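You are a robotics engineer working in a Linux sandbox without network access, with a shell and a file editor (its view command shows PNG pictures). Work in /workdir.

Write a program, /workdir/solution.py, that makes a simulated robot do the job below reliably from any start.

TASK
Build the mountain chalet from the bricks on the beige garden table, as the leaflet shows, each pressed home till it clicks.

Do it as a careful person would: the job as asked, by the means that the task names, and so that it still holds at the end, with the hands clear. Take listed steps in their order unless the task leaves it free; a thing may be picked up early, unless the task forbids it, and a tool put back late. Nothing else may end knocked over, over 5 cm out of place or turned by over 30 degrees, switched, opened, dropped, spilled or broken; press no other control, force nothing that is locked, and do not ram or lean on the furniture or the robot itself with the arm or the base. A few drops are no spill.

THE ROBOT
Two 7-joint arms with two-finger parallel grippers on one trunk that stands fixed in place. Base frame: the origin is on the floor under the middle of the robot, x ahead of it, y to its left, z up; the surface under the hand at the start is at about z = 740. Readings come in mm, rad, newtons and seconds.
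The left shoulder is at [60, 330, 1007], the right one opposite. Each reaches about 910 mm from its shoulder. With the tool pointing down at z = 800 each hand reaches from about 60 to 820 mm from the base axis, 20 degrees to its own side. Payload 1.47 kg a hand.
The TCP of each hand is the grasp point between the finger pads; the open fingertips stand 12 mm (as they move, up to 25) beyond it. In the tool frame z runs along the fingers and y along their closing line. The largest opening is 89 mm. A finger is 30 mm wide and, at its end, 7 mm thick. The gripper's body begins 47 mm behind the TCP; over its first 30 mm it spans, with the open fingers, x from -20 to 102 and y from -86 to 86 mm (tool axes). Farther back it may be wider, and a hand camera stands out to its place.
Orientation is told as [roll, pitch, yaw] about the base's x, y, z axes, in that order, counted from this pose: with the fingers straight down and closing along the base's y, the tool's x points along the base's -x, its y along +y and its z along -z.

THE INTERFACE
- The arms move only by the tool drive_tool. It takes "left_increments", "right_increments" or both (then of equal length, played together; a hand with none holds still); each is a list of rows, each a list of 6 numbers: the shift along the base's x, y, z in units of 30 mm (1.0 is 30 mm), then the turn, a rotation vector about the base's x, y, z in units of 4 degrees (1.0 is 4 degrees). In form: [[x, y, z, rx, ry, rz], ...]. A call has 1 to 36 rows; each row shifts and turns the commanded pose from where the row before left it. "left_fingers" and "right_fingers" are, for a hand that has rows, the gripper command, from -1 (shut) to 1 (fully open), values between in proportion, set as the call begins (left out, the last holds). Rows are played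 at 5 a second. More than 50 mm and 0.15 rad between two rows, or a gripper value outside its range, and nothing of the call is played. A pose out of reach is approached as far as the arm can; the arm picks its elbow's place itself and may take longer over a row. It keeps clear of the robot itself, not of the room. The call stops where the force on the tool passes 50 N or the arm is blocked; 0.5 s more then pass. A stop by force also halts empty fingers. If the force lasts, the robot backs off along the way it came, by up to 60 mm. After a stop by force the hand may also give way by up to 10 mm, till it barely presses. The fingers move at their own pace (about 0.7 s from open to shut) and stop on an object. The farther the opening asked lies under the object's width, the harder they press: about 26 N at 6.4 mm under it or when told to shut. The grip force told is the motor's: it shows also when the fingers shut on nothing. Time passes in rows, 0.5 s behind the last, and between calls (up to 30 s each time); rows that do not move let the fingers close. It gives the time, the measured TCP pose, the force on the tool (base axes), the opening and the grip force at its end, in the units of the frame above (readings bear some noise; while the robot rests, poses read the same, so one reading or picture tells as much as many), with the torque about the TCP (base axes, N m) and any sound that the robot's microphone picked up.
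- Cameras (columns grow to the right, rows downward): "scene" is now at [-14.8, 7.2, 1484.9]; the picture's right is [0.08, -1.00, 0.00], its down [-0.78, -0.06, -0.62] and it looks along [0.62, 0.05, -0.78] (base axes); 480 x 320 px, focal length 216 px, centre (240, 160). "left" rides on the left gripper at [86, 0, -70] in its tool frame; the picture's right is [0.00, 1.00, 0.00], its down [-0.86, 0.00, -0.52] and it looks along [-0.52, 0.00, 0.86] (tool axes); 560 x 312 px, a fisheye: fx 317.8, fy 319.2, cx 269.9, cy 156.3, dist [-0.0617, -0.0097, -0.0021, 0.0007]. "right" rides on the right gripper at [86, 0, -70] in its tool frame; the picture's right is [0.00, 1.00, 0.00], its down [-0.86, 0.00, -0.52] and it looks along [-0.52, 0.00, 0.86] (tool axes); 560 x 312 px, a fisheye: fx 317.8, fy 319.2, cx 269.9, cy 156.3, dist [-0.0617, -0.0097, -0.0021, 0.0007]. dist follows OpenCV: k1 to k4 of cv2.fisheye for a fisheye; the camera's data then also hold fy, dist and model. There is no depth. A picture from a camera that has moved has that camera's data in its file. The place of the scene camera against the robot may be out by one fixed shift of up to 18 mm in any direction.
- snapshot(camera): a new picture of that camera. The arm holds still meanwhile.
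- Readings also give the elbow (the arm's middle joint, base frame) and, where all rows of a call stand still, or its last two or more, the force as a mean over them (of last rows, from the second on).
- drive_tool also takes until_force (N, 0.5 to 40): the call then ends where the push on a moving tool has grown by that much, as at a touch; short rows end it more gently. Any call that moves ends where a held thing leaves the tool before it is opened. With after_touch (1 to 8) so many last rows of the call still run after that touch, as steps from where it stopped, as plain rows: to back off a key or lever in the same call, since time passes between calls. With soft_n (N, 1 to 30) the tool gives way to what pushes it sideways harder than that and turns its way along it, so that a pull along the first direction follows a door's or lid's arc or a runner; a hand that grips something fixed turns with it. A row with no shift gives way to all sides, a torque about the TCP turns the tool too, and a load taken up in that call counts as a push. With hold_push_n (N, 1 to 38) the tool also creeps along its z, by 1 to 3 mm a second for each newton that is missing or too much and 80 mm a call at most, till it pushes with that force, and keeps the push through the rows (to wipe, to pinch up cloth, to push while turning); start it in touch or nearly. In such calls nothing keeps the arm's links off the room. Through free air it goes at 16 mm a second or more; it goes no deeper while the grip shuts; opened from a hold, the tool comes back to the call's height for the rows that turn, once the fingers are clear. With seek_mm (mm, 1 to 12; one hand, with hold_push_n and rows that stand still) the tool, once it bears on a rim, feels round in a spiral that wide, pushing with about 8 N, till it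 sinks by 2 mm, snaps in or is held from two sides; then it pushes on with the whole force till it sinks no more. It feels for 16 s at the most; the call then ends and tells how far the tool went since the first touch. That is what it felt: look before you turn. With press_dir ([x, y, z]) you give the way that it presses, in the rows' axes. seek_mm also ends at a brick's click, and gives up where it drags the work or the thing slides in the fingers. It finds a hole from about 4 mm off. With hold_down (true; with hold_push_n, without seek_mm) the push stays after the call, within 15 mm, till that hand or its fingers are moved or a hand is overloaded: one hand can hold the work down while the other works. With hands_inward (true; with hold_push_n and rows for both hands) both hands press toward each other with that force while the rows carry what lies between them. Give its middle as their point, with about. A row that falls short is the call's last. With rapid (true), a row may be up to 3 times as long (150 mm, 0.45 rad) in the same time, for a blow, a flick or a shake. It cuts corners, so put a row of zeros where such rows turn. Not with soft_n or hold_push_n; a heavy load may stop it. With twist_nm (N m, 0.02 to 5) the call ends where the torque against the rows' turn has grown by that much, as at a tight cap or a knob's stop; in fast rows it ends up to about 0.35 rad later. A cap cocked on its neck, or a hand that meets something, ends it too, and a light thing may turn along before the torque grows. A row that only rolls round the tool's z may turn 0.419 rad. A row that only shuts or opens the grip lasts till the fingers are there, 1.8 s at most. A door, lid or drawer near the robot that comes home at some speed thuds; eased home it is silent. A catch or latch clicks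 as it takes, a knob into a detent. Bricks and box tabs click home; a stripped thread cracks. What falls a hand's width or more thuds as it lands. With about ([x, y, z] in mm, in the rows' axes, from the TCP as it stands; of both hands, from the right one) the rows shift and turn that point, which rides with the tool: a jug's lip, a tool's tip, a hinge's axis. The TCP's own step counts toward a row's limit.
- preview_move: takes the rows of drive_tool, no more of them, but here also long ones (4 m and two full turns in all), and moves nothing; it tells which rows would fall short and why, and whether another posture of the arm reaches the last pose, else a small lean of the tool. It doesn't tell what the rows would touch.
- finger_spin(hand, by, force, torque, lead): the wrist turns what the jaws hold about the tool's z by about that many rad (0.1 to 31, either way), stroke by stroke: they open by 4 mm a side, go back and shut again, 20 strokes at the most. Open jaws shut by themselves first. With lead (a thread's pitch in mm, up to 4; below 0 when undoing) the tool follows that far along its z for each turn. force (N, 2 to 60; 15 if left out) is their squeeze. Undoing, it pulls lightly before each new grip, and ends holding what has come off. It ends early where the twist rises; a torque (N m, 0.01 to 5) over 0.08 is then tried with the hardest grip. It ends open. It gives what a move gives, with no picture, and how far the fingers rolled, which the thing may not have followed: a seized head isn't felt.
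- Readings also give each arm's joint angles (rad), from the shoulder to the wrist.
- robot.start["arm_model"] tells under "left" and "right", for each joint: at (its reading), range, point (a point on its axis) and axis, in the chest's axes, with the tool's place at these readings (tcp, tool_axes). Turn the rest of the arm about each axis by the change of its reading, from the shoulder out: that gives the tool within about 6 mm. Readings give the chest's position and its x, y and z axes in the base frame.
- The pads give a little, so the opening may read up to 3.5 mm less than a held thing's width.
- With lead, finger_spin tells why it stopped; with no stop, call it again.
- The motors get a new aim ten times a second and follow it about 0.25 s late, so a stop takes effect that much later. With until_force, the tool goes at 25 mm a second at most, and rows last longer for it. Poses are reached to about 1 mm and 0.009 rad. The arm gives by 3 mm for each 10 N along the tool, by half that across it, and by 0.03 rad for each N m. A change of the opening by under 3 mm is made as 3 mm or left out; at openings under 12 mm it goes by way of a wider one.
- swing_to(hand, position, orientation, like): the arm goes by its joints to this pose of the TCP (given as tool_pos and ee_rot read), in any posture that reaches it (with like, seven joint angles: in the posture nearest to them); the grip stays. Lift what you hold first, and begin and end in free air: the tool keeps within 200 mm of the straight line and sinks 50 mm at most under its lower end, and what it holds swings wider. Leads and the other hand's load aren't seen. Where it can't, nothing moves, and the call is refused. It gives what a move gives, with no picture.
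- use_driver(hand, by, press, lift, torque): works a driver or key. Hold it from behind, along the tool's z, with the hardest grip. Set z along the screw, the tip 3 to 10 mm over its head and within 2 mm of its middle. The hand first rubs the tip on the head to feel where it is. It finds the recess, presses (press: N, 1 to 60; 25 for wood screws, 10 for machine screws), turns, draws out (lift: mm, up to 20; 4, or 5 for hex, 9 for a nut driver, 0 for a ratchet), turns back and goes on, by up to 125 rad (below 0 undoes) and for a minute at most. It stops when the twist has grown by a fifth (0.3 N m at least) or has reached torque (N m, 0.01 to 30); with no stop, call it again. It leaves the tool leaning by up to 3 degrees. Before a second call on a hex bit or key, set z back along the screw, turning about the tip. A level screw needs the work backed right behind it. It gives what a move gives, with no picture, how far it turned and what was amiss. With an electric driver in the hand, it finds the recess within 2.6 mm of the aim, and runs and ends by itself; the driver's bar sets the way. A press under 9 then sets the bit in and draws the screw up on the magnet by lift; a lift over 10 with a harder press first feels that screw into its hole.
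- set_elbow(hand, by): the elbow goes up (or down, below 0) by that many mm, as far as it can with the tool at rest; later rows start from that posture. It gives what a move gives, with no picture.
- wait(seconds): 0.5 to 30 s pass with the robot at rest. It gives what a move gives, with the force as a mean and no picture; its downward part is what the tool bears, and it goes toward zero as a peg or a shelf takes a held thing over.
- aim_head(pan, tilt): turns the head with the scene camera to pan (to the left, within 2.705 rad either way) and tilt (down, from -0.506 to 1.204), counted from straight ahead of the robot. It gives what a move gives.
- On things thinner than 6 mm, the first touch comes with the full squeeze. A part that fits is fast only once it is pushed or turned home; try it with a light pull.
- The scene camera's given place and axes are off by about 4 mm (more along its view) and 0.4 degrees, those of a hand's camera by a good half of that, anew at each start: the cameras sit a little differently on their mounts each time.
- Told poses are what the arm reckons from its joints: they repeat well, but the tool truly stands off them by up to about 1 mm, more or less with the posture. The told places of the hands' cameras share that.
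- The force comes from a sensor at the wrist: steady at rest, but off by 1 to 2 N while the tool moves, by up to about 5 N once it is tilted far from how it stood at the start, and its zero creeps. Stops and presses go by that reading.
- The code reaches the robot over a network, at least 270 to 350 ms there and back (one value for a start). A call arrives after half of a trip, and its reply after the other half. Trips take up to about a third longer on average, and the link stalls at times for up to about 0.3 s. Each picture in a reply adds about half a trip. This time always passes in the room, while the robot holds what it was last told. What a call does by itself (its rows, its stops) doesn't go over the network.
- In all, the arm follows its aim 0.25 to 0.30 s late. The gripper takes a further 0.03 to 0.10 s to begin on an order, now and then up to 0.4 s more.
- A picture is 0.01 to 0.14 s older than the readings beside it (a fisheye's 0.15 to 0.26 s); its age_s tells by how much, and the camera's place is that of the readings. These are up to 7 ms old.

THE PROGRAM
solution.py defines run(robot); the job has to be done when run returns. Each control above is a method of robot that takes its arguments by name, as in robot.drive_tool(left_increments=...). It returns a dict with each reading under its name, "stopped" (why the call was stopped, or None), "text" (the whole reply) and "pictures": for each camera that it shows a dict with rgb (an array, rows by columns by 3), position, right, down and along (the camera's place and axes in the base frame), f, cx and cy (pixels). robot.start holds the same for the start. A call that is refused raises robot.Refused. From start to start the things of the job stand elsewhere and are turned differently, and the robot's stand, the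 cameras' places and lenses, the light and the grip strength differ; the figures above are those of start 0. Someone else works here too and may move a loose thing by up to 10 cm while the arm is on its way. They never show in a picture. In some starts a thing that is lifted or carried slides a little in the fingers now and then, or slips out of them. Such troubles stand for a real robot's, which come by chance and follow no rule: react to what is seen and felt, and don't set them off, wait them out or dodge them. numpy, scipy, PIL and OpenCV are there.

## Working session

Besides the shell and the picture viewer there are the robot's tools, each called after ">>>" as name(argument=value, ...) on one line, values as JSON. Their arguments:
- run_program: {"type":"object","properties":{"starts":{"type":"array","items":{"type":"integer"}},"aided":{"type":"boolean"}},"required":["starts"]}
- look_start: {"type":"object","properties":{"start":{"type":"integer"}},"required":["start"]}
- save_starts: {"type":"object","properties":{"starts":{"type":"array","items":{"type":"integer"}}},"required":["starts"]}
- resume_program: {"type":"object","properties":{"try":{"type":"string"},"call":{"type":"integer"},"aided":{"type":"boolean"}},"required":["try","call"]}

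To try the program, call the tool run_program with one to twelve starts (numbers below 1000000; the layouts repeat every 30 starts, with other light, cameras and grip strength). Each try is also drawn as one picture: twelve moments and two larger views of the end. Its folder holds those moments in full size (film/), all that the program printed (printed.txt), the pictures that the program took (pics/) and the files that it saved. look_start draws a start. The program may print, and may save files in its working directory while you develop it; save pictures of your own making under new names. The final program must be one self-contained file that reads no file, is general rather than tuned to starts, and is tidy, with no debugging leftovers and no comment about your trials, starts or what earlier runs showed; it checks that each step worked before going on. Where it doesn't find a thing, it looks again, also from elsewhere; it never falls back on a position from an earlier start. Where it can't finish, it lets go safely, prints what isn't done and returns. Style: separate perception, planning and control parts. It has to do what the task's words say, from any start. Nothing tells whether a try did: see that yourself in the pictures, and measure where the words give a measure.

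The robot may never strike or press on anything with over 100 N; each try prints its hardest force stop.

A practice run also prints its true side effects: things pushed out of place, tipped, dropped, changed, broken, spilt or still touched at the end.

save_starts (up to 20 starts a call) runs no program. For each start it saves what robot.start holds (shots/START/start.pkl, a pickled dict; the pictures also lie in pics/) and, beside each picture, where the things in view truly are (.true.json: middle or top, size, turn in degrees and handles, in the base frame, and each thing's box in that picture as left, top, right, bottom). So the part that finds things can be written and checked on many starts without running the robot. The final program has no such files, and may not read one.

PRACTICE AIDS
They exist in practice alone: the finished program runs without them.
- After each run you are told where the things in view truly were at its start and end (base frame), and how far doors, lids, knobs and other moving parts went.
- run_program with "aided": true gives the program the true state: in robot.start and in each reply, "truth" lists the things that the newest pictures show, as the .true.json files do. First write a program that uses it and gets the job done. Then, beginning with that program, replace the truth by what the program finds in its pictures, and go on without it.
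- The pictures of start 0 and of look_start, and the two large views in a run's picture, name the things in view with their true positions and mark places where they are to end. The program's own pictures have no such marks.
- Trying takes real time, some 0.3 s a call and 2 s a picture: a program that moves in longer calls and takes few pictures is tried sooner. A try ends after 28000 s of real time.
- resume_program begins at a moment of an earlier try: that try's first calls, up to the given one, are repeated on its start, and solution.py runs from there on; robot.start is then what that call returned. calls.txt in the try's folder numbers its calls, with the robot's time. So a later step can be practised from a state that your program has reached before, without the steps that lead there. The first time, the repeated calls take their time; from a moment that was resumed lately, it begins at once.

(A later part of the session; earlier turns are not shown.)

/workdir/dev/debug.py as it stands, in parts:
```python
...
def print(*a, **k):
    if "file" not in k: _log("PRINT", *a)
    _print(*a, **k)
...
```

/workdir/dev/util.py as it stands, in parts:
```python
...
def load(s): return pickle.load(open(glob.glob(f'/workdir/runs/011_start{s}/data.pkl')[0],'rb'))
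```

>>> run_program(starts=[137,138,139,140,141,142,143,144,145,146,147,148], aided=true)

```text
start 137: the program ran to its end; ended at 1344 s after 593 calls; force stops 0; side effects: none; picture: runs/020_start137/film.png
truly, at the start (base frame, mm): green base plate middle [670.0, 147.0, 745.0], turned 1.0 degrees; grey two-by-three brick middle [734.0, 280.0, 752.0], turned -73.0 degrees; brown two-by-three brick middle [469.0, -72.0, 752.0], turned -102.0 degrees; grey two-by-three brick middle [535.0, 202.0, 752.0], turned 165.0 degrees; white two-by-three brick middle [665.0, 412.0, 752.0], turned -179.0 degrees; blue two-by-three brick middle [681.0, -330.0, 752.0], turned -131.0 degrees; white two-by-three brick middle [637.0, 286.0, 752.0], turned -171.0 degrees; brown two-by-three brick middle [465.0, 237.0, 752.0], turned -4.0 degrees; brown two-by-three brick middle [456.0, -187.0, 752.0], turned -81.0 degrees; red two-by-three sloped brick middle [649.0, -221.0, 752.0], turned 31.0 degrees; red two-by-three sloped brick middle [464.0, 479.0, 752.0], turned -147.0 degrees; yellow two-by-three brick middle [581.0, -213.0, 752.0], turned 176.0 degrees; red two-by-three sloped brick middle [595.0, 357.0, 752.0], turned -161.0 degrees; red two-by-three sloped brick middle [604.0, 486.0, 752.0], turned 95.0 degrees; red two-by-three sloped brick middle [547.0, 114.0, 752.0], turned 129.0 degrees; red two-by-three sloped brick middle [450.0, 305.0, 752.0], turned 104.0 degrees
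truly, at the end (base frame, mm): green base plate middle [672.0, 149.0, 745.0], turned 2.0 degrees; grey two-by-three brick middle [640.0, 140.0, 758.0], turned 92.0 degrees; red two-by-three sloped brick middle [688.0, 142.0, 835.0], turned 2.0 degrees; red two-by-three sloped brick middle [657.0, 140.0, 835.0], turned -178.0 degrees; red two-by-three sloped brick middle [624.0, 139.0, 797.0], turned -177.0 degrees; red two-by-three sloped brick middle [640.0, 140.0, 816.0], turned -178.0 degrees; red two-by-three sloped brick middle [720.0, 143.0, 797.0], turned 2.0 degrees; red two-by-three sloped brick middle [704.0, 142.0, 816.0], turned 2.0 degrees; grey two-by-two brick middle [673.0, 133.0, 854.0], turned 92.0 degrees
grey brick: the fingers did not get round the brick
blue brick: the brick has slipped out of the fingers
white brick: the brick has slipped out of the fingers
white brick: the brick has slipped out of the fingers
white brick: the brick has slipped out of the fingers
white brick: the brick has slipped out of the fingers
brown brick: the brick has slipped out of the fingers
red sloped brick: the brick has slipped out of the fingers
red sloped brick: the brick has slipped out of the fingers
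The chalet is built.
built 16 pics 122 real 4045s cpu 109s {'calls': 461, 'n_calibrate': 2, 'n_pick': 29, 'n_fill': 20, 'pressTrue': 16, 'n_back_off': 9, 'n_recover': 12, 'pressFalse': 1, 'n_set_down': 8, 'drops': 8}

start 138: the program ran to its end; ended at 1192 s after 514 calls; force stops 0; side effects: none; picture: runs/020_start138/film.png
truly, at the start (base frame, mm): green base plate middle [605.0, -15.0, 745.0], turned -156.0 degrees; grey two-by-three brick middle [650.0, 519.0, 752.0], turned -95.0 degrees; brown two-by-three brick middle [554.0, 105.0, 752.0], turned 77.0 degrees; grey two-by-three brick middle [599.0, 193.0, 752.0], turned 19.0 degrees; white two-by-three brick middle [440.0, 378.0, 752.0], turned 13.0 degrees; blue two-by-three brick middle [467.0, -203.0, 752.0], turned -162.0 degrees; white two-by-three brick middle [799.0, 372.0, 752.0], turned 30.0 degrees; brown two-by-three brick middle [671.0, 121.0, 752.0], turned 78.0 degrees; brown two-by-three brick middle [486.0, -130.0, 752.0], turned -178.0 degrees; red two-by-three sloped brick middle [579.0, -228.0, 752.0], turned 54.0 degrees; red two-by-three sloped brick middle [446.0, 162.0, 752.0], turned 125.0 degrees; yellow two-by-three brick middle [575.0, -142.0, 752.0], turned 160.0 degrees; red two-by-three sloped brick middle [685.0, 206.0, 752.0], turned -166.0 degrees; red two-by-three sloped brick middle [452.0, -45.0, 752.0], turned -108.0 degrees; red two-by-three sloped brick middle [610.0, -328.0, 752.0], turned 110.0 degrees; red two-by-three sloped brick middle [551.0, 312.0, 752.0], turned 127.0 degrees
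truly, at the end (base frame, mm): green base plate middle [604.0, -18.0, 745.0], turned -158.0 degrees; grey two-by-three brick middle [577.0, -37.0, 758.0], turned -68.0 degrees; brown two-by-three brick middle [607.0, -25.0, 758.0], turned 112.0 degrees; grey two-by-three brick middle [637.0, -14.0, 758.0], turned -68.0 degrees; white two-by-three brick middle [637.0, -14.0, 777.0], turned -68.0 degrees; blue two-by-three brick middle [607.0, -25.0, 777.0], turned -68.0 degrees; white two-by-three brick middle [578.0, -37.0, 777.0], turned 112.0 degrees; brown two-by-three brick middle [622.0, -19.0, 797.0], turned -69.0 degrees; brown two-by-three brick middle [509.0, 215.0, 752.0], turned -145.0 degrees; red two-by-three sloped brick middle [579.0, -228.0, 752.0], turned 54.0 degrees; red two-by-three sloped brick middle [446.0, 162.0, 752.0], turned 125.0 degrees; yellow two-by-three brick middle [575.0, -142.0, 752.0], turned 160.0 degrees; red two-by-three sloped brick middle [685.0, 206.0, 752.0], turned -166.0 degrees; red two-by-three sloped brick middle [445.0, -43.0, 752.0], turned -105.0 degrees; red two-by-three sloped brick middle [610.0, -328.0, 752.0], turned 110.0 degrees; red two-by-three sloped brick middle [551.0, 312.0, 752.0], turned 127.0 degrees
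white brick: the brick has slipped out of the fingers
white brick: the brick has slipped out of the fingers
brown brick: the brick has slipped out of the fingers
brown brick: the brick has slipped out of the fingers
brown brick: the brick has slipped out of the fingers
brown brick: the left arm did not get there: out of reach
brown brick: the left arm did not get there: out of reach
brown brick: the left arm did not get there: out of reach
brown brick: the left arm did not get there: out of reach
brown brick: the left arm did not get there: out of reach
brown brick: the left arm did not get there: out of reach
brown brick: the left arm did not get there: out of reach
brown brick: the left arm did not get there: out of reach
brown brick: the left arm did not get there: out of reach
brown brick: the left arm did not get there: out of reach
brown brick: the left arm did not get there: out of reach
brown brick: the left arm did not get there: out of reach
brown brick: the left arm did not get there: out of reach
brown brick: the left arm did not get there: out of reach
brown brick: the left arm did not get there: out of reach
brown brick: the left arm did not get there: out of reach
brown brick: the left arm did not get there: out of reach
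brown brick: the left arm did not get there: out of reach
brown brick: the left arm did not get there: out of reach
brown brick: the left arm did not get there: out of reach
brown brick: the left arm did not get there: out of reach
brown brick: the left arm did not get there: out of reach
brown brick: the left arm did not get there: out of reach
brown brick: the left arm did not get there: out of reach
brown brick: the left arm did not get there: out of reach
Not done: 9 bricks are not set in, since the next brown brick could not be set in.
built 7 pics 80 real 4081s cpu 76s {'calls': 398, 'n_calibrate': 2, 'n_pick': 16, 'n_fill': 11, 'pressTrue': 7, 'pressFalse': 1, 'n_press_from_above': 1, 'n_set_down': 29, 'drops': 6, 'n_back_off': 30, 'n_recover': 8, 'n_search': 1, 'n_put_away': 24}

start 139: the program ran to its end; ended at 1053 s after 490 calls; force stops 0; side effects: none; picture: runs/020_start139/film.png
truly, at the start (base frame, mm): green base plate middle [642.0, -84.0, 745.0], turned -1.0 degrees; grey two-by-three brick middle [714.0, 89.0, 752.0], turned -63.0 degrees; brown two-by-three brick middle [632.0, -213.0, 752.0], turned 61.0 degrees; grey two-by-three brick middle [579.0, 92.0, 752.0], turned -71.0 degrees; white two-by-three brick middle [481.0, -60.0, 752.0], turned 27.0 degrees; blue two-by-three brick middle [644.0, -379.0, 752.0], turned 158.0 degrees; white two-by-three brick middle [425.0, 297.0, 752.0], turned 70.0 degrees; brown two-by-three brick middle [467.0, 224.0, 752.0], turned 162.0 degrees; brown two-by-three brick middle [716.0, -397.0, 752.0], turned -91.0 degrees; red two-by-three sloped brick middle [446.0, -145.0, 752.0], turned 44.0 degrees; red two-by-three sloped brick middle [474.0, 153.0, 752.0],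 turned -58.0 degrees; yellow two-by-three brick middle [523.0, -140.0, 752.0], turned 54.0 degrees; red two-by-three sloped brick middle [497.0, 56.0, 752.0], turned 126.0 degrees; red two-by-three sloped brick middle [795.0, 184.0, 752.0], turned 148.0 degrees; red two-by-three sloped brick middle [481.0, -354.0, 752.0], turned 156.0 degrees; red two-by-three sloped brick middle [604.0, 181.0, 752.0], turned -166.0 degrees
truly, at the end (base frame, mm): green base plate middle [640.0, -85.0, 745.0], turned -1.0 degrees; grey two-by-three brick middle [672.0, -78.0, 758.0], turned 88.0 degrees; brown two-by-three brick middle [640.0, -77.0, 758.0], turned 88.0 degrees; grey two-by-three brick middle [608.0, -76.0, 758.0], turned -91.0 degrees; white two-by-three brick middle [608.0, -76.0, 777.0], turned -91.0 degrees; blue two-by-three brick middle [640.0, -77.0, 777.0], turned 88.0 degrees; white two-by-three brick middle [672.0, -78.0, 777.0], turned -92.0 degrees; brown two-by-three brick middle [656.0, -77.0, 797.0], turned -92.0 degrees; brown two-by-three brick middle [624.0, -76.0, 797.0], turned -92.0 degrees; red two-by-three sloped brick middle [688.0, -78.0, 796.0], turned -2.0 degrees; red two-by-three sloped brick middle [672.0, -78.0, 816.0], turned -2.0 degrees; yellow two-by-three brick middle [640.0, -77.0, 816.0], turned 88.0 degrees; red two-by-three sloped brick middle [592.0, -76.0, 797.0], turned 179.0 degrees; red two-by-three sloped brick middle [656.0, -77.0, 835.0], turned -2.0 degrees; red two-by-three sloped brick middle [624.0, -76.0, 835.0], turned 179.0 degrees; red two-by-three sloped brick middle [608.0, -76.0, 816.0], turned 178.0 degrees
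grey brick: the fingers did not get round the brick
brown brick: the brick has slipped out of the fingers
red sloped brick: the brick has slipped out of the fingers
The chalet is built.
built 16 pics 94 real 3405s cpu 65s {'calls': 387, 'n_calibrate': 2, 'n_pick': 22, 'n_fill': 18, 'pressFalse': 1, 'pressTrue': 16, 'n_set_down': 3, 'n_back_off': 3, 'n_recover': 3, 'drops': 2}

start 140: the program ran to its end; ended at 394 s after 140 calls; force stops 0; side effects: none; picture: runs/020_start140/film.png
truly, at the start (base frame, mm): green base plate middle [518.0, 38.0, 745.0], turned -145.0 degrees; grey two-by-three brick middle [487.0, 423.0, 752.0], turned 106.0 degrees; brown two-by-three brick middle [760.0, -195.0, 752.0], turned 105.0 degrees; grey two-by-three brick middle [621.0, 374.0, 752.0], turned 33.0 degrees; white two-by-three brick middle [546.0, 263.0, 752.0], turned 92.0 degrees; blue two-by-three brick middle [506.0, -296.0, 752.0], turned -164.0 degrees; white two-by-three brick middle [618.0, 151.0, 752.0], turned -14.0 degrees; brown two-by-three brick middle [757.0, 357.0, 752.0], turned 0.0 degrees; brown two-by-three brick middle [650.0, -182.0, 752.0], turned -73.0 degrees; red two-by-three sloped brick middle [522.0, -195.0, 752.0], turned -82.0 degrees; red two-by-three sloped brick middle [447.0, 281.0, 752.0], turned -109.0 degrees; yellow two-by-three brick middle [505.0, -118.0, 752.0], turned 62.0 degrees; red two-by-three sloped brick middle [712.0, 532.0, 752.0], turned -73.0 degrees; red two-by-three sloped brick middle [579.0, 538.0, 752.0], turned 166.0 degrees; red two-by-three sloped brick middle [604.0, -285.0, 752.0], turned 74.0 degrees; red two-by-three sloped brick middle [467.0, 200.0, 752.0], turned 12.0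 degrees
truly, at the end (base frame, mm): green base plate middle [476.0, 66.0, 745.0], turned -145.0 degrees; grey two-by-three brick middle [487.0, 423.0, 752.0], turned 106.0 degrees; brown two-by-three brick middle [760.0, -195.0, 752.0], turned 105.0 degrees; grey two-by-three brick middle [621.0, 374.0, 752.0], turned 33.0 degrees; white two-by-three brick middle [546.0, 263.0, 752.0], turned 92.0 degrees; blue two-by-three brick middle [506.0, -296.0, 752.0], turned -164.0 degrees; white two-by-three brick middle [618.0, 151.0, 752.0], turned -14.0 degrees; brown two-by-three brick middle [757.0, 357.0, 752.0], turned 0.0 degrees; brown two-by-three brick middle [481.0, 60.0, 761.0], turned -55.0 degrees; red two-by-three sloped brick middle [522.0, -195.0, 752.0], turned -82.0 degrees; red two-by-three sloped brick middle [447.0, 281.0, 752.0], turned -109.0 degrees; yellow two-by-three brick middle [505.0, -118.0, 752.0], turned 62.0 degrees; red two-by-three sloped brick middle [712.0, 532.0, 752.0], turned -73.0 degrees; red two-by-three sloped brick middle [579.0, 538.0, 752.0], turned 166.0 degrees; red two-by-three sloped brick middle [604.0, -285.0, 752.0], turned 74.0 degrees; red two-by-three sloped brick middle [467.0, 200.0, 752.0], turned 12.0 degrees
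brown brick: the brick has slipped out of the fingers
brown brick: the brick has slipped out of the fingers
brown brick: the brick has slipped out of the fingers
Not done: 16 bricks are not set in, since a fallen brown brick has caught on the wrong studs.
built 0 pics 37 real 1019s cpu 40s {'calls': 96, 'n_calibrate': 2, 'n_pick': 7, 'n_fill': 2, 'drops': 4, 'n_back_off': 3, 'n_recover': 6, 'n_set_down': 4}

start 141: the program ran to its end; ended at 1430 s after 648 calls; force stops 0; side effects: none; picture: runs/020_start141/film.png
truly, at the start (base frame, mm): green base plate middle [574.0, -20.0, 745.0], turned -131.0 degrees; grey two-by-three brick middle [574.0, 116.0, 752.0], turned 156.0 degrees; brown two-by-three brick middle [701.0, -386.0, 752.0], turned -28.0 degrees; grey two-by-three brick middle [513.0, 191.0, 752.0], turned -84.0 degrees; white two-by-three brick middle [568.0, 269.0, 752.0], turned 59.0 degrees; blue two-by-three brick middle [632.0, -464.0, 752.0], turned -70.0 degrees; white two-by-three brick middle [713.0, -72.0, 752.0], turned 68.0 degrees; brown two-by-three brick middle [743.0, 212.0, 752.0], turned -142.0 degrees; brown two-by-three brick middle [559.0, -270.0, 752.0], turned -70.0 degrees; red two-by-three sloped brick middle [635.0, -153.0, 752.0], turned -117.0 degrees; red two-by-three sloped brick middle [652.0, 373.0, 752.0], turned -152.0 degrees; yellow two-by-three brick middle [564.0, -438.0, 752.0], turned -7.0 degrees; red two-by-three sloped brick middle [694.0, 301.0, 752.0], turned 86.0 degrees; red two-by-three sloped brick middle [644.0, 110.0, 752.0], turned 12.0 degrees; red two-by-three sloped brick middle [735.0, 25.0, 752.0], turned -9.0 degrees; red two-by-three sloped brick middle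 [766.0, 109.0, 752.0], turned -164.0 degrees
truly, at the end (base frame, mm): green base plate middle [578.0, -21.0, 745.0], turned -130.0 degrees; red two-by-three sloped brick middle [553.0, -63.0, 797.0], turned -130.0 degrees; red two-by-three sloped brick middle [563.0, -51.0, 816.0], turned -130.0 degrees; red two-by-three sloped brick middle [604.0, -1.0, 816.0], turned 50.0 degrees; red two-by-three sloped brick middle [614.0, 11.0, 796.0], turned 50.0 degrees; red two-by-three sloped brick middle [594.0, -14.0, 835.0], turned 50.0 degrees; red two-by-three sloped brick middle [574.0, -38.0, 835.0], turned -130.0 degrees; grey two-by-two brick middle [590.0, -31.0, 854.0], turned -40.0 degrees
grey brick: the brick has slipped out of the fingers
red sloped brick: the brick has slipped out of the fingers
red sloped brick: the brick has slipped out of the fingers
red sloped brick: the brick has slipped out of the fingers
red sloped brick: the brick has slipped out of the fingers
red sloped brick: the brick has slipped out of the fingers
red sloped brick: the brick has slipped out of the fingers
The chalet is built.
built 16 pics 126 real 4368s cpu 110s {'calls': 508, 'n_calibrate': 2, 'n_pick': 29, 'n_fill': 22, 'pressTrue': 16, 'drops': 8, 'n_back_off': 7, 'n_recover': 10, 'n_set_down': 7, 'pressFalse': 3, 'n_press_from_above': 1}

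start 142: the program ran to its end; ended at 1372 s after 602 calls; force stops 0; side effects: none; picture: runs/020_start142/film.png
truly, at the start (base frame, mm): green base plate middle [585.0, -91.0, 745.0], turned 82.0 degrees; grey two-by-three brick middle [510.0, 46.0, 752.0], turned -5.0 degrees; brown two-by-three brick middle [705.0, 42.0, 752.0], turned 79.0 degrees; grey two-by-three brick middle [526.0, 408.0, 752.0], turned -20.0 degrees; white two-by-three brick middle [625.0, 38.0, 752.0], turned -178.0 degrees; blue two-by-three brick middle [557.0, -396.0, 752.0], turned 117.0 degrees; white two-by-three brick middle [456.0, -63.0, 752.0], turned -27.0 degrees; brown two-by-three brick middle [546.0, 328.0, 752.0], turned -63.0 degrees; brown two-by-three brick middle [465.0, -293.0, 752.0], turned 15.0 degrees; red two-by-three sloped brick middle [613.0, -307.0, 752.0], turned 175.0 degrees; red two-by-three sloped brick middle [569.0, 120.0, 752.0], turned -62.0 degrees; yellow two-by-three brick middle [688.0, -213.0, 752.0], turned -175.0 degrees; red two-by-three sloped brick middle [618.0, 398.0, 752.0], turned -74.0 degrees; red two-by-three sloped brick middle [714.0, 254.0, 752.0], turned 124.0 degrees; red two-by-three sloped brick middle [452.0, -166.0, 752.0], turned 50.0 degrees; red two-by-three sloped brick middle [430.0, 262.0, 752.0], turned -171.0 degrees
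truly, at the end (base frame, mm): green base plate middle [582.0, -91.0, 745.0], turned 82.0 degrees; red two-by-three sloped brick middle [595.0, -61.0, 816.0], turned 82.0 degrees; red two-by-three sloped brick middle [583.0, -140.0, 797.0], turned -98.0 degrees; red two-by-three sloped brick middle [588.0, -108.0, 835.0], turned -98.0 degrees; red two-by-three sloped brick middle [586.0, -124.0, 816.0], turned -98.0 degrees; red two-by-three sloped brick middle [597.0, -45.0, 797.0], turned 82.0 degrees; red two-by-three sloped brick middle [593.0, -76.0, 835.0], turned 82.0 degrees; grey two-by-two brick middle [598.0, -93.0, 854.0], turned 171.0 degrees
brown brick: the brick has slipped out of the fingers
brown brick: the brick has slipped out of the fingers
brown brick: the brick has slipped out of the fingers
brown brick: the right arm did not get there: out of reach
brown brick: the right arm did not get there: out of reach
brown brick: the right arm did not get there: out of reach
red sloped brick: the brick has slipped out of the fingers
The chalet is built.
built 16 pics 114 real 4533s cpu 92s {'calls': 472, 'n_calibrate': 2, 'n_pick': 25, 'n_fill': 19, 'pressTrue': 16, 'pressFalse': 4, 'n_set_down': 9, 'drops': 4, 'n_back_off': 7, 'n_recover': 8, 'n_put_away': 3}

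start 143: the program ran to its end; ended at 1661 s after 688 calls; force stops 0; side effects: none; picture: runs/020_start143/film.png
truly, at the start (base frame, mm): green base plate middle [669.0, 69.0, 745.0], turned -88.0 degrees; grey two-by-three brick middle [591.0, 459.0, 752.0], turned -90.0 degrees; brown two-by-three brick middle [601.0, -112.0, 752.0], turned -139.0 degrees; grey two-by-three brick middle [627.0, 321.0, 752.0], turned 42.0 degrees; white two-by-three brick middle [578.0, 165.0, 752.0], turned 61.0 degrees; blue two-by-three brick middle [500.0, -191.0, 752.0], turned -125.0 degrees; white two-by-three brick middle [743.0, 201.0, 752.0], turned 92.0 degrees; brown two-by-three brick middle [491.0, 229.0, 752.0], turned 74.0 degrees; brown two-by-three brick middle [681.0, -261.0, 752.0], turned 81.0 degrees; red two-by-three sloped brick middle [513.0, -273.0, 752.0], turned -45.0 degrees; red two-by-three sloped brick middle [697.0, 391.0, 752.0], turned 105.0 degrees; yellow two-by-three brick middle [759.0, 59.0, 752.0], turned -67.0 degrees; red two-by-three sloped brick middle [673.0, 212.0, 752.0], turned 130.0 degrees; red two-by-three sloped brick middle [493.0, 127.0, 752.0], turned -108.0 degrees; red two-by-three sloped brick middle [760.0, -113.0, 752.0], turned 22.0 degrees; red two-by-three sloped brick middle [513.0, 413.0, 752.0], turned 52.0 degrees
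truly, at the end (base frame, mm): green base plate middle [641.0, 76.0, 745.0], turned -84.0 degrees; red two-by-three sloped brick middle [650.0, 61.0, 835.0], turned -84.0 degrees; red two-by-three sloped brick middle [645.0, 108.0, 816.0], turned 96.0 degrees; red two-by-three sloped brick middle [644.0, 124.0, 797.0], turned 96.0 degrees; red two-by-three sloped brick middle [654.0, 29.0, 797.0], turned -84.0 degrees; red two-by-three sloped brick middle [647.0, 92.0, 835.0], turned 96.0 degrees; red two-by-three sloped brick middle [652.0, 45.0, 816.0], turned -84.0 degrees; grey two-by-two brick middle [657.0, 77.0, 854.0], turned -84.0 degrees
white brick: the fingers did not get round the brick
white brick: the brick has slipped out of the fingers
white brick: the brick has slipped out of the fingers
brown brick: the brick has slipped out of the fingers
brown brick: the brick has slipped out of the fingers
brown brick: the brick has slipped out of the fingers
red sloped brick: the brick has slipped out of the fingers
red sloped brick: the plate is not where it was
red sloped brick: the brick has slipped out of the fingers
red sloped brick: the brick has slipped out of the fingers
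red sloped brick: the brick has slipped out of the fingers
The chalet is built.
built 16 pics 137 real 4917s cpu 137s {'calls': 538, 'n_calibrate': 2, 'n_pick': 37, 'n_fill': 22, 'pressTrue': 16, 'n_back_off': 11, 'n_recover': 16, 'drops': 8, 'n_set_down': 15, 'n_put_away': 1, 'n_search': 1}

start 144: the program ran to its end; ended at 1411 s after 616 calls; force stops 0; side effects: none; picture: runs/020_start144/film.png
truly, at the start (base frame, mm): green base plate middle [727.0, 18.0, 745.0], turned -70.0 degrees; grey two-by-three brick middle [898.0, 341.0, 752.0], turned 169.0 degrees; brown two-by-three brick middle [517.0, 55.0, 752.0], turned 94.0 degrees; grey two-by-three brick middle [600.0, 288.0, 752.0], turned -43.0 degrees; white two-by-three brick middle [525.0, 281.0, 752.0], turned -47.0 degrees; blue two-by-three brick middle [696.0, -104.0, 752.0], turned 102.0 degrees; white two-by-three brick middle [506.0, 403.0, 752.0], turned 59.0 degrees; brown two-by-three brick middle [681.0, 406.0, 752.0], turned -88.0 degrees; brown two-by-three brick middle [548.0, -90.0, 752.0], turned 159.0 degrees; red two-by-three sloped brick middle [737.0, -225.0, 752.0], turned 136.0 degrees; red two-by-three sloped brick middle [646.0, 185.0, 752.0], turned -104.0 degrees; yellow two-by-three brick middle [733.0, -298.0, 752.0], turned 148.0 degrees; red two-by-three sloped brick middle [744.0, 324.0, 752.0], turned 81.0 degrees; red two-by-three sloped brick middle [756.0, 457.0, 752.0], turned -23.0 degrees; red two-by-three sloped brick middle [580.0, -244.0, 752.0], turned 64.0 degrees; red two-by-three sloped brick middle [689.0, 259.0, 752.0], turned -136.0 degrees
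truly, at the end (base frame, mm): green base plate middle [651.0, 25.0, 745.0], turned -71.0 degrees; red two-by-three sloped brick middle [674.0, -17.0, 797.0], turned -71.0 degrees; red two-by-three sloped brick middle [642.0, 73.0, 797.0], turned 109.0 degrees; red two-by-three sloped brick middle [653.0, 43.0, 835.0], turned 109.0 degrees; red two-by-three sloped brick middle [663.0, 13.0, 835.0], turned -71.0 degrees; red two-by-three sloped brick middle [669.0, -2.0, 816.0], turned -71.0 degrees; red two-by-three sloped brick middle [648.0, 58.0, 816.0], turned 109.0 degrees; grey two-by-two brick middle [666.0, 31.0, 854.0], turned -71.0 degrees
grey brick: the brick has slipped out of the fingers
grey brick: the brick has slipped out of the fingers
grey brick: the brick has slipped out of the fingers
grey brick: the brick has slipped out of the fingers
grey brick: the brick has slipped out of the fingers
white brick: the brick has slipped out of the fingers
white brick: the brick has slipped out of the fingers
white brick: the brick has slipped out of the fingers
The chalet is built.
built 16 pics 120 real 4338s cpu 99s {'calls': 478, 'n_calibrate': 2, 'n_draw_site_nearer': 2, 'n_pick': 27, 'n_fill': 20, 'pressTrue': 16, 'drops': 8, 'n_back_off': 8, 'n_recover': 10, 'n_set_down': 7, 'n_search': 1, 'pressFalse': 2, 'n_press_from_above': 1}

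start 145: the program ran to its end; ended at 1391 s after 628 calls; force stops 0; side effects: none; picture: runs/020_start145/film.png
truly, at the start (base frame, mm): green base plate middle [673.0, 56.0, 745.0], turned 180.0 degrees; grey two-by-three brick middle [453.0, 416.0, 752.0], turned 179.0 degrees; brown two-by-three brick middle [637.0, -230.0, 752.0], turned 117.0 degrees; grey two-by-three brick middle [449.0, 145.0, 752.0], turned -76.0 degrees; white two-by-three brick middle [475.0, 265.0, 752.0], turned 150.0 degrees; blue two-by-three brick middle [677.0, 171.0, 752.0], turned 100.0 degrees; white two-by-three brick middle [613.0, 220.0, 752.0], turned 3.0 degrees; brown two-by-three brick middle [582.0, 512.0, 752.0], turned 7.0 degrees; brown two-by-three brick middle [587.0, -121.0, 752.0], turned 100.0 degrees; red two-by-three sloped brick middle [457.0, -170.0, 752.0], turned 108.0 degrees; red two-by-three sloped brick middle [463.0, 359.0, 752.0], turned -67.0 degrees; yellow two-by-three brick middle [554.0, -16.0, 752.0], turned 47.0 degrees; red two-by-three sloped brick middle [609.0, 419.0, 752.0], turned -69.0 degrees; red two-by-three sloped brick middle [527.0, 101.0, 752.0], turned 125.0 degrees; red two-by-three sloped brick middle [742.0, -198.0, 752.0], turned -44.0 degrees; red two-by-three sloped brick middle [627.0, 328.0, 752.0], turned 165.0 degrees
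truly, at the end (base frame, mm): green base plate middle [646.0, 55.0, 745.0], turned -178.0 degrees; grey two-by-three brick middle [678.0, 63.0, 758.0], turned -88.0 degrees; brown two-by-three brick middle [630.0, 62.0, 797.0], turned 92.0 degrees; grey two-by-three brick middle [614.0, 62.0, 758.0], turned -88.0 degrees; white two-by-three brick middle [678.0, 63.0, 777.0], turned -88.0 degrees; blue two-by-three brick middle [646.0, 63.0, 777.0], turned 92.0 degrees; white two-by-three brick middle [614.0, 62.0, 777.0], turned 92.0 degrees; brown two-by-three brick middle [662.0, 63.0, 797.0], turned 92.0 degrees; brown two-by-three brick middle [646.0, 63.0, 758.0], turned 92.0 degrees; red two-by-three sloped brick middle [678.0, 63.0, 816.0], turned 2.0 degrees; red two-by-three sloped brick middle [630.0, 62.0, 835.0], turned -178.0 degrees; yellow two-by-three brick middle [646.0, 62.0, 816.0], turned -88.0 degrees; red two-by-three sloped brick middle [662.0, 63.0, 835.0], turned 2.0 degrees; red two-by-three sloped brick middle [598.0, 61.0, 797.0], turned -178.0 degrees; red two-by-three sloped brick middle [614.0, 62.0, 816.0], turned -178.0 degrees; red two-by-three sloped brick middle [694.0, 64.0, 796.0], turned 2.0 degrees
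brown brick: the brick has slipped out of the fingers
grey brick: the brick has slipped out of the fingers
grey brick: the brick has slipped out of the fingers
white brick: the brick has slipped out of the fingers
white brick: the brick has slipped out of the fingers
yellow brick: the brick has slipped out of the fingers
yellow brick: the brick has slipped out of the fingers
The chalet is built.
built 16 pics 126 real 4323s cpu 108s {'calls': 483, 'n_calibrate': 2, 'n_draw_site_nearer': 1, 'n_pick': 28, 'n_fill': 21, 'drops': 8, 'n_back_off': 7, 'n_recover': 11, 'n_press_from_above': 1, 'pressTrue': 16, 'n_search': 1, 'n_set_down': 6, 'pressFalse': 3}

start 146: the program ran to its end; ended at 1293 s after 593 calls; force stops 0; side effects: none; picture: runs/020_start146/film.png
truly, at the start (base frame, mm): green base plate middle [688.0, 125.0, 745.0], turned 87.0 degrees; grey two-by-three brick middle [680.0, 258.0, 752.0], turned 123.0 degrees; brown two-by-three brick middle [532.0, -73.0, 752.0], turned -24.0 degrees; grey two-by-three brick middle [498.0, 331.0, 752.0], turned 88.0 degrees; white two-by-three brick middle [661.0, 10.0, 752.0], turned -119.0 degrees; blue two-by-three brick middle [618.0, -155.0, 752.0], turned -2.0 degrees; white two-by-three brick middle [876.0, 388.0, 752.0], turned -15.0 degrees; brown two-by-three brick middle [438.0, 85.0, 752.0], turned -68.0 degrees; brown two-by-three brick middle [596.0, -243.0, 752.0], turned -167.0 degrees; red two-by-three sloped brick middle [704.0, -238.0, 752.0], turned 108.0 degrees; red two-by-three sloped brick middle [489.0, 230.0, 752.0], turned -99.0 degrees; yellow two-by-three brick middle [466.0, -78.0, 752.0], turned 101.0 degrees; red two-by-three sloped brick middle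 [621.0, 326.0, 752.0], turned 101.0 degrees; red two-by-three sloped brick middle [527.0, 501.0, 752.0], turned 67.0 degrees; red two-by-three sloped brick middle [607.0, -66.0, 752.0], turned 143.0 degrees; red two-by-three sloped brick middle [478.0, 5.0, 752.0], turned 143.0 degrees
truly, at the end (base frame, mm): green base plate middle [688.0, 126.0, 745.0], turned 90.0 degrees; red two-by-three sloped brick middle [696.0, 110.0, 835.0], turned -90.0 degrees; red two-by-three sloped brick middle [696.0, 158.0, 816.0], turned 90.0 degrees; red two-by-three sloped brick middle [696.0, 78.0, 796.0], turned -90.0 degrees; red two-by-three sloped brick middle [696.0, 142.0, 835.0], turned 90.0 degrees; red two-by-three sloped brick middle [696.0, 175.0, 797.0], turned 90.0 degrees; red two-by-three sloped brick middle [696.0, 94.0, 816.0], turned -90.0 degrees; grey two-by-two brick middle [704.0, 126.0, 854.0], turned 90.0 degrees
grey brick: the brick has slipped out of the fingers
blue brick: the brick has slipped out of the fingers
blue brick: the brick has slipped out of the fingers
blue brick: the brick has slipped out of the fingers
white brick: the brick has slipped out of the fingers
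white brick: the brick has slipped out of the fingers
brown brick: the brick has slipped out of the fingers
brown brick: the brick has slipped out of the fingers
The chalet is built.
built 16 pics 116 real 3977s cpu 96s {'calls': 468, 'n_calibrate': 2, 'n_pick': 29, 'n_fill': 21, 'pressTrue': 16, 'drops': 8, 'n_back_off': 8, 'n_recover': 10, 'n_set_down': 8, 'pressFalse': 2}

start 147: the program ran to its end; ended at 1257 s after 569 calls; force stops 0; side effects: none; picture: runs/020_start147/film.png
truly, at the start (base frame, mm): green base plate middle [500.0, -147.0, 745.0], turned -151.0 degrees; grey two-by-three brick middle [634.0, -109.0, 752.0], turned -6.0 degrees; brown two-by-three brick middle [714.0, -399.0, 752.0], turned -47.0 degrees; grey two-by-three brick middle [454.0, 34.0, 752.0], turned -89.0 degrees; white two-by-three brick middle [600.0, 194.0, 752.0], turned -65.0 degrees; blue two-by-three brick middle [448.0, -290.0, 752.0], turned -162.0 degrees; white two-by-three brick middle [618.0, 377.0, 752.0], turned 42.0 degrees; brown two-by-three brick middle [706.0, 155.0, 752.0], turned 177.0 degrees; brown two-by-three brick middle [646.0, -218.0, 752.0], turned -52.0 degrees; red two-by-three sloped brick middle [493.0, -356.0, 752.0], turned -102.0 degrees; red two-by-three sloped brick middle [526.0, 77.0, 752.0], turned 172.0 degrees; yellow two-by-three brick middle [659.0, -325.0, 752.0], turned 85.0 degrees; red two-by-three sloped brick middle [436.0, 107.0, 752.0], turned -172.0 degrees; red two-by-three sloped brick middle [673.0, -11.0, 752.0], turned -11.0 degrees; red two-by-three sloped brick middle [585.0, -359.0, 752.0], turned -65.0 degrees; red two-by-three sloped brick middle [663.0, 296.0, 752.0], turned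 -13.0 degrees
truly, at the end (base frame, mm): green base plate middle [502.0, -144.0, 745.0], turned -159.0 degrees; grey two-by-three brick middle [535.0, -140.0, 758.0], turned -69.0 degrees; grey two-by-three brick middle [475.0, -163.0, 758.0], turned -69.0 degrees; blue two-by-three brick middle [505.0, -151.0, 777.0], turned -69.0 degrees; white two-by-three brick middle [475.0, -163.0, 777.0], turned 111.0 degrees; brown two-by-three brick middle [490.0, -157.0, 797.0], turned -69.0 degrees; brown two-by-three brick middle [505.0, -151.0, 758.0], turned -69.0 degrees; red two-by-three sloped brick middle [550.0, -134.0, 796.0], turned 21.0 degrees; red two-by-three sloped brick middle [535.0, -140.0, 816.0], turned 21.0 degrees; red two-by-three sloped brick middle [475.0, -163.0, 816.0], turned -159.0 degrees; red two-by-three sloped brick middle [460.0, -169.0, 797.0], turned -159.0 degrees; red two-by-three sloped brick middle [520.0, -146.0, 835.0], turned 21.0 degrees; red two-by-three sloped brick middle [490.0, -157.0, 835.0], turned -159.0 degrees; grey two-by-two brick middle [508.0, -159.0, 854.0], turned 111.0 degrees
blue brick: the brick has slipped out of the fingers
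blue brick: the brick has slipped out of the fingers
blue brick: the brick has slipped out of the fingers
white brick: the brick has slipped out of the fingers
white brick: the brick has slipped out of the fingers
red sloped brick: the brick has slipped out of the fingers
red sloped brick: the fingers did not get round the brick
The chalet is built.
built 16 pics 116 real 4016s cpu 94s {'calls': 440, 'n_calibrate': 2, 'n_pick': 26, 'n_fill': 22, 'pressTrue': 16, 'drops': 6, 'n_back_off': 7, 'n_recover': 10, 'n_set_down': 3, 'pressFalse': 2}

start 148: the program ran to its end; ended at 1371 s after 625 calls; force stops 0; side effects: none; picture: runs/020_start148/film.png
truly, at the start (base frame, mm): green base plate middle [584.0, 148.0, 745.0], turned 86.0 degrees; grey two-by-three brick middle [697.0, 416.0, 752.0], turned -168.0 degrees; brown two-by-three brick middle [477.0, 56.0, 752.0], turned -31.0 degrees; grey two-by-three brick middle [599.0, 36.0, 752.0], turned 22.0 degrees; white two-by-three brick middle [738.0, 343.0, 752.0], turned -27.0 degrees; blue two-by-three brick middle [593.0, -142.0, 752.0], turned 146.0 degrees; white two-by-three brick middle [498.0, 342.0, 752.0], turned -170.0 degrees; brown two-by-three brick middle [479.0, 195.0, 752.0], turned 88.0 degrees; brown two-by-three brick middle [457.0, -50.0, 752.0], turned -162.0 degrees; red two-by-three sloped brick middle [568.0, -216.0, 752.0], turned -96.0 degrees; red two-by-three sloped brick middle [542.0, 406.0, 752.0], turned -143.0 degrees; yellow two-by-three brick middle [589.0, -311.0, 752.0], turned -152.0 degrees; red two-by-three sloped brick middle [567.0, 271.0, 752.0], turned 166.0 degrees; red two-by-three sloped brick middle [649.0, 272.0, 752.0], turned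 139.0 degrees; red two-by-three sloped brick middle [430.0, -382.0, 752.0], turned 78.0 degrees; red two-by-three sloped brick middle [563.0, -64.0, 752.0], turned 103.0 degrees
truly, at the end (base frame, mm): green base plate middle [580.0, 152.0, 745.0], turned 89.0 degrees; red two-by-three sloped brick middle [589.0, 168.0, 835.0], turned 89.0 degrees; red two-by-three sloped brick middle [588.0, 120.0, 816.0], turned -91.0 degrees; red two-by-three sloped brick middle [589.0, 200.0, 797.0], turned 89.0 degrees; red two-by-three sloped brick middle [587.0, 104.0, 797.0], turned -91.0 degrees; red two-by-three sloped brick middle [588.0, 136.0, 835.0], turned -91.0 degrees; red two-by-three sloped brick middle [589.0, 184.0, 816.0], turned 89.0 degrees; grey two-by-two brick middle [596.0, 152.0, 854.0], turned -91.0 degrees
grey brick: the brick has slipped out of the fingers
white brick: the brick has slipped out of the fingers
white brick: the brick has slipped out of the fingers
brown brick: the brick has slipped out of the fingers
brown brick: the brick has slipped out of the fingers
brown brick: the brick has slipped out of the fingers
The chalet is built.
built 16 pics 131 real 4387s cpu 102s {'calls': 480, 'n_calibrate': 2, 'n_pick': 28, 'n_fill': 22, 'pressTrue': 16, 'drops': 8, 'n_back_off': 6, 'n_recover': 10, 'pressFalse': 3, 'n_set_down': 6, 'n_press_from_above': 1}
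```

```bash
cd /workdir; n=$(grep -n "out of reach" runs/020_start138/log.txt | head -1 | cut -d: -f1); sed -n "$((n-22)),$((n+26))p" runs/020_start138/log.txt | grep -v "^  spot\|^  PIC" | cut -c1-230
```

```text
    t790 n15 d[11.8 50.8 57.5] -> l [498.3  48.1 883.6] h25 tw-122 ln0 st463 F[ 0.2 -0.3 -0.1] op88.9 q[-39, 15, 54, -133]  
  route l [466.6  46.4 883.1] h-215 tw0 ln0 st437 n3 0.0s
    t795 n21 d[-31.7  -1.7  -0.5] -> l [466.   46.7 883.3] h-215 tw0 ln0 st436 F[ 0.4 -0.2  0. ] op88.9 q[-63, 23, 54, -17]  
  route l [481.3  15.1 883.1] h-95 tw122 ln0 st467 n3 0.0s
    t801 n21 d[ 15.3 -31.6  -0.2] -> l [479.9  14.2 883.2] h-95 tw122 ln0 st466 F[0.1 0.1 0. ] op88.9 q[-77, 47, 68, 91]  
  strayfit brown brick mid[481.3  33.2 755.5] tilt90 yaw35 xz-1.00 yz-0.00 low-0.4 m1.38 views3 4.7s
EXAMINE brown brick mid[481.3  33.2 755.5] tilt90 yaw35 xz-1.00 yz-0.00 low-0.4 site[ 96. -92.  15.] | true [481.0, 35.0, 756.0] tilt90
  observe 0.3s n8 lostFalse new: ['red[445, -43] m1.70 d255']
RIGHT 1.1s grip l [478.6  49.4 766.5] h-261 tw-47 ln56 st339 w48 cost4.9 -> l [481.7  29.7 767. ] h-261 tw-45 ln32 st548 tilt2 low0
== pick
  route l [474.3  75.5 784.4] h-261 tw-49 ln56 st324 n3 0.0s
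    t814 n30 d[ -5.6  61.3 -98.8] -> l [475.4  77.1 784.1] h-261 tw-49 ln56 st325 F[0.1 0.1 0.3] op61.9 q[-7, -85, -59, 16]  
    t817 n8 d[  3.2 -27.7 -17.6] -> l [478.5  48.4 766.1] h-261 tw-47 ln56 st339 F[0.2 0.  0.2] op61.9 q[-5, -82, -57, 14] 6.0 
    t818 n3 d[0. 0. 0.] -> l [478.7  48.7 767.1] h-261 tw-47 ln56 st339 F[ 0.1 -0.2  0.3] op47.6 q[-5, -82, -57, 14]  
== set_down
  route l [481.7  29.7 785. ] h-261 tw-45 ln32 st548 n3 0.0s
    t823 n23 d[  3.  -19.   17.9] -> l [479.2  32.6 815.9] h-261 tw-46 ln20 st505 F[ 0.2 -0.2  0.3] op47.6 q[-46, -150, -94, 129]  ['left hand out of reach, approached as far as the arm can: row 17 (row 17: joint 6 at its end (1 i
FAULT the left arm did not get there: out of reach flipped
  route l [ 300.  480. 1000.] h85 tw-127 ln0 st317 n5 0.0s
    t829 n27 d[-179.2  447.4  184.1] -> l [300.1 480.6 999.8] h85 tw-127 ln0 st318 F[ 0.1 -0.3 -0.1] op47.6 q[-128, -169, -69, 39]  
FAULT None flipped
    t830 n3 d[-0.1 -0.6  0.2] -> l [300.4 480.4 999.9] h85 tw-127 ln0 st316 F[ 0.3 -0.4  0. ] op47.6 q[-129, -168, -69, 38]  
    t830 swing l [300.4 480.4 999.9] h85 tw-127 ln0 st316 q[  87.   14. -129.  120. -168.  -69.   38.] real 2505 None
  route l [481.7  29.7 785. ] h-261 tw-45 ln32 st548 n3 0.0s
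    t834 n20 d[ 181.3 -450.7 -214.9] -> l [468.5  61.9 829.7] h-264 tw-51 ln29 st505 F[ 0.3 -0.3  0. ] op47.6 q[-54, -151, -94, 121]  ['left hand out of reach, approached as far as the arm can: row 14 (row 14: joint 6 at its end (
FAULT the left arm did not get there: out of reach flipped
PRINT brown brick: the left arm did not get there: out of reach
== back_off
    t836 n6 d[  1.6 -15.5  28. ] -> l [467.7  58.  837.1] h-264 tw-51 ln30 st510 F[ 0.  -0.6  0. ] op47.6 q[-26, -177, -96, 132]  ['left hand out of reach, approached as far as the arm can: row 2 (row 2: joint 5, 6 at its end (1 i
== put_away
== set_down
  route l [530.3  81.7 785. ] h-171 tw37 ln32 st574 n3 0.0s
    t837 n21 d[ 62.6  23.7 -52.1] -> l [467.5  60.1 837.6] h-263 tw-49 ln29 st508 F[ 0.  -0.4 -0.2] op47.6 q[-27, -176, -94, 133]  ['left hand out of reach, approached as far as the arm can: row 2 (row 2: joint 5, 6 at its end (1 
FAULT the left arm did not get there: out of reach flipped
  route l [ 300.  480. 1000.] h85 tw-127 ln0 st317 n5 0.0s
    t843 n25 d[-167.5  419.9  162.4] -> l [ 299.7  480.2 1000.1] h85 tw-127 ln0 st316 F[ 0.2 -0.2 -0.1] op47.6 q[-129, -168, -69, 37]  
FAULT None flipped
    t844 n3 d[ 0.3 -0.2 -0.1] -> l [ 300.6  479.7 1000. ] h85 tw-127 ln0 st318 F[ 0.3  0.2 -0.1] op47.6 q[-128, -169, -69, 39]  
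    t844 swing l [ 300.6  479.7 1000. ] h85 tw-127 ln0 st318 q[  86.   14. -128.  120. -169.  -69.   39.] real 2565 None
  route l [530.3  81.7 785. ] h-171 tw37 ln32 st574 n3 0.0s
    t849 n26 d[ 229.7 -398.  -215. ] -> l [484.1 161.  852.4] h-197 tw5 ln25 st504 F[ 0.2 -0.2 -0.3] op47.6 q[-20, -163, -95, 175]  ['left hand out of reach, approached as far as the arm can: row 17 (row 17: joint 6, 7 at its end 
FAULT the left arm did not get there: out of reach flipped
PRINT brown brick: the left arm did not get there: out of reach
```

```bash
cd /workdir && grep -v "^  spot\|^  route\|^    t" runs/020_start140/log.txt | tail -42 | cut -c1-200
```

```text
PRINT brown brick: the brick has slipped out of the fingers
== back_off
== recover
  PIC 25 left
  PIC 26 left
  PIC 27 left
  strayfit brown brick mid[525.2  31.7 759.6] tilt1 yaw-145 xz0.01 yz0.02 low9.4 m1.74 views3 2.7s
EXAMINE brown brick mid[525.2  31.7 759.6] tilt1 yaw-145 xz0.01 yz0.02 low9.4 site[-2.  9. 20.] | true [524.0, 32.0, 761.0] tilt1
  observe 0.6s n15 lostFalse new: ['red[468, 200] m1.72 d269', 'small[642, 77] m1.56 d261']
RIGHT 1.1s grip l [525.   32.  779.3] h-145 tw68 ln1 st473 w48 cost1.6 -> l [440.  -60.  769.5] h-145 tw81 ln0 st469 tilt1 low0
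== pick
DROP row19/3 brown brick at [525.  32. 786.]
  PIC 28 left
  HANGS False rise5.8
== set_down
== recover
  PIC 29 left TRUE green base plate [435.0, -54.0, 745.0] y-145.0 tilt0; TRUE brown brick [440.0, -61.0, 761.0] y-55.0 tilt1;
  PIC 30 left
  PIC 31 left
  strayfit brown brick mid[440.5 -61.  758.9] tilt1 yaw35 xz-0.01 yz0.01 low8.8 m1.72 views3 2.9s
EXAMINE brown brick mid[440.5 -61.  758.9] tilt1 yaw35 xz-0.01 yz0.01 low8.8 site[121.  37.  19.] | true [440.0, -61.0, 761.0] tilt1
  search [438.6 -58.8 740.1] y35.5 sup0.13 agr0.84 shown0.87 0.4s
  observe 1.0s n15 lostFalse new: ['red[605, -287] m1.63 d358', 'red[522, -196] m1.70 d258', 'red[468, 200] m1.70 d345', 'yellow[505, -119] m1.73 d224']
RIGHT 1.3s grip r [440.6 -61.2 778.6] h-145 tw-1 ln1 st390 w48 cost1.3 -> r [480.   60.  769.5] h-145 tw-8 ln0 st497 tilt1 low0
== pick
  PIC 32 right TRUE green base plate [435.0, -55.0, 751.0] y-145.0 tilt0; TRUE brown brick [440.0, -61.0, 767.0] y-55.0 tilt1;
  HANGS False rise5.9
== set_down
== recover
  PIC 33 right TRUE green base plate [476.0, 67.0, 745.0] y-145.0 tilt0; TRUE brown brick [481.0, 60.0, 761.0] y-55.0 tilt1;
  PIC 34 right
  PIC 35 right
  strayfit brown brick mid[481.4  60.9 759.1] tilt1 yaw-145 xz0.01 yz0.01 low9.1 m1.73 views3 3.3s
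EXAMINE brown brick mid[481.4  60.9 759.1] tilt1 yaw-145 xz0.01 yz0.01 low9.1 site[-104.  -73.   19.] | true [481.0, 60.0, 761.0] tilt1
  search [481.   61.4 739.5] y34.7 sup0.21 agr0.88 shown0.92 0.4s
  observe 1.0s n15 lostFalse new: ['red[467, 200] m1.80 d245', 'red[522, -194] m1.69 d347', 'yellow[505, -117] m1.76 d282', 'brown[758, 359] m1.34 d561', 'white[547, 265] m1.75 d280', 'small[642, 78] 
RIGHT 1.1s grip l [481.3  61.1 778.8] h-145 tw67 ln1 st422 w48 cost1.4 -> l [580.  -20.  769.5] h-145 tw69 ln0 st551 tilt1 low-0
== pick
  PIC 36 left TRUE green base plate [476.0, 67.0, 752.0] y-145.0 tilt0; TRUE brown brick [481.0, 60.0, 767.0] y-55.0 tilt1;
  HANGS True rise6.5
PRINT Not done: 16 bricks are not set in, since a fallen brown brick has caught on the wrong studs.
PRINT built 0 pics 37 real 1019s cpu 40s {'calls': 96, 'n_calibrate': 2, 'n_pick': 7, 'n_fill': 2, 'drops': 4, 'n_back_off': 3, 'n_recover': 6, 'n_set_down': 4}
```

```bash
cd /workdir && grep -h -B1 " swing " runs/019*/log.txt runs/020*/log.txt | grep -A1 "FAULT None flipped" | grep swing | cut -c1-140 | head; echo; grep -h -B2 " swing " runs/019*/log.txt runs/020*/log.txt | grep -B1 "FAULT None flipped" | grep "^    t" | cut -c1-140 | awk '{print $NF, $(NF-1), $(NF-2), $(NF-3)}' | sort | uniq -c | sort -rn | head -12; grep -n "swing_to" runs/020_start138/calls.txt | sed -n 1,12p | cut -c1-200; python - <<'E'
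import pickle,numpy as np
d=pickle.load(open('/workdir/runs/020_start138/data.pkl','rb'))
m=d['start']['arm_model']['left']
print(m.keys() if isinstance(m,dict) else type(m))
for k,v in m.items(): print(k, v if k!='joints' else '')
for j in m.get('joints',[]): print(j)
E
```

```text
    t841 swing r [ 299.8 -479.8  999.7] h-85 tw127 ln0 st316 q[ -14.  -41.  -14.  145.   -9.   74. -118.] real 3038 None
    t1008 swing l [300.1 479.9 999.5] h85 tw-127 ln0 st317 q[ -12.  -41.  -15.  145.  -10.   75. -116.] real 4077 None
    t814 swing r [ 299.9 -480.2 1000.1] h-85 tw127 ln0 st317 q[ -14.  -40.  -14.  145.   -9.   75. -118.] real 2555 None

      1 47] -68, -175, q[31,
      1 40] -68, -170, q[-132,
      1 34] -69, -165, q[-125,
1:1 2.6 s swing_to
2:2 5.4 s swing_to
9:9 16.6 s swing_to
24:24 57.8 s swing_to
196:196 380.3 s swing_to
208:208 424.0 s swing_to
489:489 1191.8 s swing_to
dict_keys(['at', 'range', 'point', 'axis', 'slides', 'tcp', 'tool_axes'])
at [1.24041, -0.636, -0.82833, 2.26107, -0.46251, 1.36729, -2.52008]
range [[-3.05433, 3.05433], [-2.02458, 2.05949], [-3.05433, 3.05433], [-0.05236, 3.15905], [-3.05433, 3.05433], [-1.65806, 3.10669], [-3.05433, 3.05433]]
point [[60.0, 330.0, 0.0], [60.0, 330.0, 0.0], [3.5, 494.6, 235.7], [49.4, 480.2, 256.8], [353.7, 304.9, 255.3], [353.7, 304.9, 255.3], [415.4, 260.6, 158.3]]
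axis [[0.0, 0.0, -1.0], [0.9459, 0.3244, 0.0], [0.1927, -0.5619, -0.8045], [0.4473, 0.78, -0.4377], [-0.7962, 0.5702, 0.2026], [0.5821, 0.8131, -0.0007], [0.0008, 0.0003, 1.0]]
slides [False, False, False, False, False, False, False]
tcp [415.3, 260.5, 8.5]
tool_axes [[-1.0, -0.0002, 0.0008], [-0.0002, 1.0, -0.0003], [-0.0008, -0.0003, -1.0]]
```

```bash
cd /workdir && grep -n "FAULT\| swing \|== set_down\|RIGHT\|DROP" runs/020_start142/log.txt | sed -n '/out of reach/,$p' | head -22 | cut -c1-170; grep -n " 8[12][0-9]\.[0-9] s\| 83[0-5]\.[0-9] s" runs/020_start138/calls.txt; cat > dev/t50.py <<'E'
import pickle,numpy as np
from scipy.spatial.transform import Rotation as R
np.set_printoptions(precision=0,suppress=True)
d=pickle.load(open('/workdir/runs/020_start138/data.pkl','rb'))
m=d['start']['arm_model']['left']
def fk(q):
    p=np.array(m['tcp']);A=np.array(m['tool_axes']).T
    for i in range(6,-1,-1):
        r=R.from_rotvec(np.array(m['axis'][i])*(q[i]-m['at'][i])).as_matrix()
        p=r@(p-m['point'][i])+m['point'][i];A=r@A
    return p+[0,0,1007],A
if __name__=='__main__':
    a=np.radians([87,14,-129,120,-168,-69,38]);b=np.radians([-15,-40,-12,145,-9,75,-115])
    for s in np.linspace(0,1,9):
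        p,A=fk(a+s*(b-a));print(s,p,(100*A[:,2]))
E
python dev/t50.py
```

```text
596:FAULT the right arm did not get there: out of reach flipped
599:FAULT None flipped
601:    t742 swing r [ 300.  -479.8 1000.1] h-85 tw127 ln0 st318 q[  87.   13. -129.  120. -169.  -69.   39.] real 2286 None
604:FAULT the right arm did not get there: out of reach flipped
609:== set_down
612:FAULT the right arm did not get there: out of reach flipped
615:FAULT None flipped
617:    t757 swing r [ 300.  -480.3  999.9] h-85 tw127 ln0 st316 q[  89.   13. -131.  120. -169.  -69.   39.] real 2351 None
620:FAULT the right arm did not get there: out of reach flipped
625:== set_down
628:FAULT the right arm did not get there: out of reach flipped
631:FAULT None flipped
633:    t772 swing r [ 299.9 -479.8 1000.3] h-85 tw127 ln0 st316 q[  86.   15. -128.  120. -168.  -69.   37.] real 2414 None
636:FAULT the right arm did not get there: out of reach flipped
641:== set_down
644:FAULT None flipped
647:FAULT None flipped
649:    t788 swing r [ 300.4 -480.1 1000. ] h-85 tw127 ln0 st317 q[  89.   13. -130.  120. -169.  -69.   39.] real 2485 None
652:FAULT None flipped
659:FAULT None flipped
662:FAULT None flipped
663:    t814 swing r [ 299.9 -480.2 1000.1] h-85 tw127 ln0 st317 q[ -14.  -40.  -14.  145.   -9.   75. -118.] real 2555 None
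356:356 814.3 s drive_tool
357:357 816.7 s drive_tool
358:358 818.3 s drive_tool
359:359 822.6 s drive_tool
360:360 828.8 s drive_tool
361:361 830.5 s drive_tool
362:362 834.4 s drive_tool
363:363 835.6 s drive_tool
0.0 [ 301.  481. 1002.] [   1.   -0. -100.]
0.125 [408. 466. 959.] [ 36. -10. -93.]
0.25 [498. 478. 962.] [ 64.  -3. -77.]
0.375 [548. 524. 989.] [ 75.  16. -64.]
0.5 [ 547.  583. 1013.] [ 70.  37. -61.]
0.625 [ 503.  621. 1020.] [ 52.  48. -70.]
0.75 [ 437.  615. 1014.] [ 32.  44. -84.]
0.875 [ 366.  563. 1005.] [ 14.  26. -96.]
1.0 [ 301.  475. 1000.] [  -1.    1. -100.]
```

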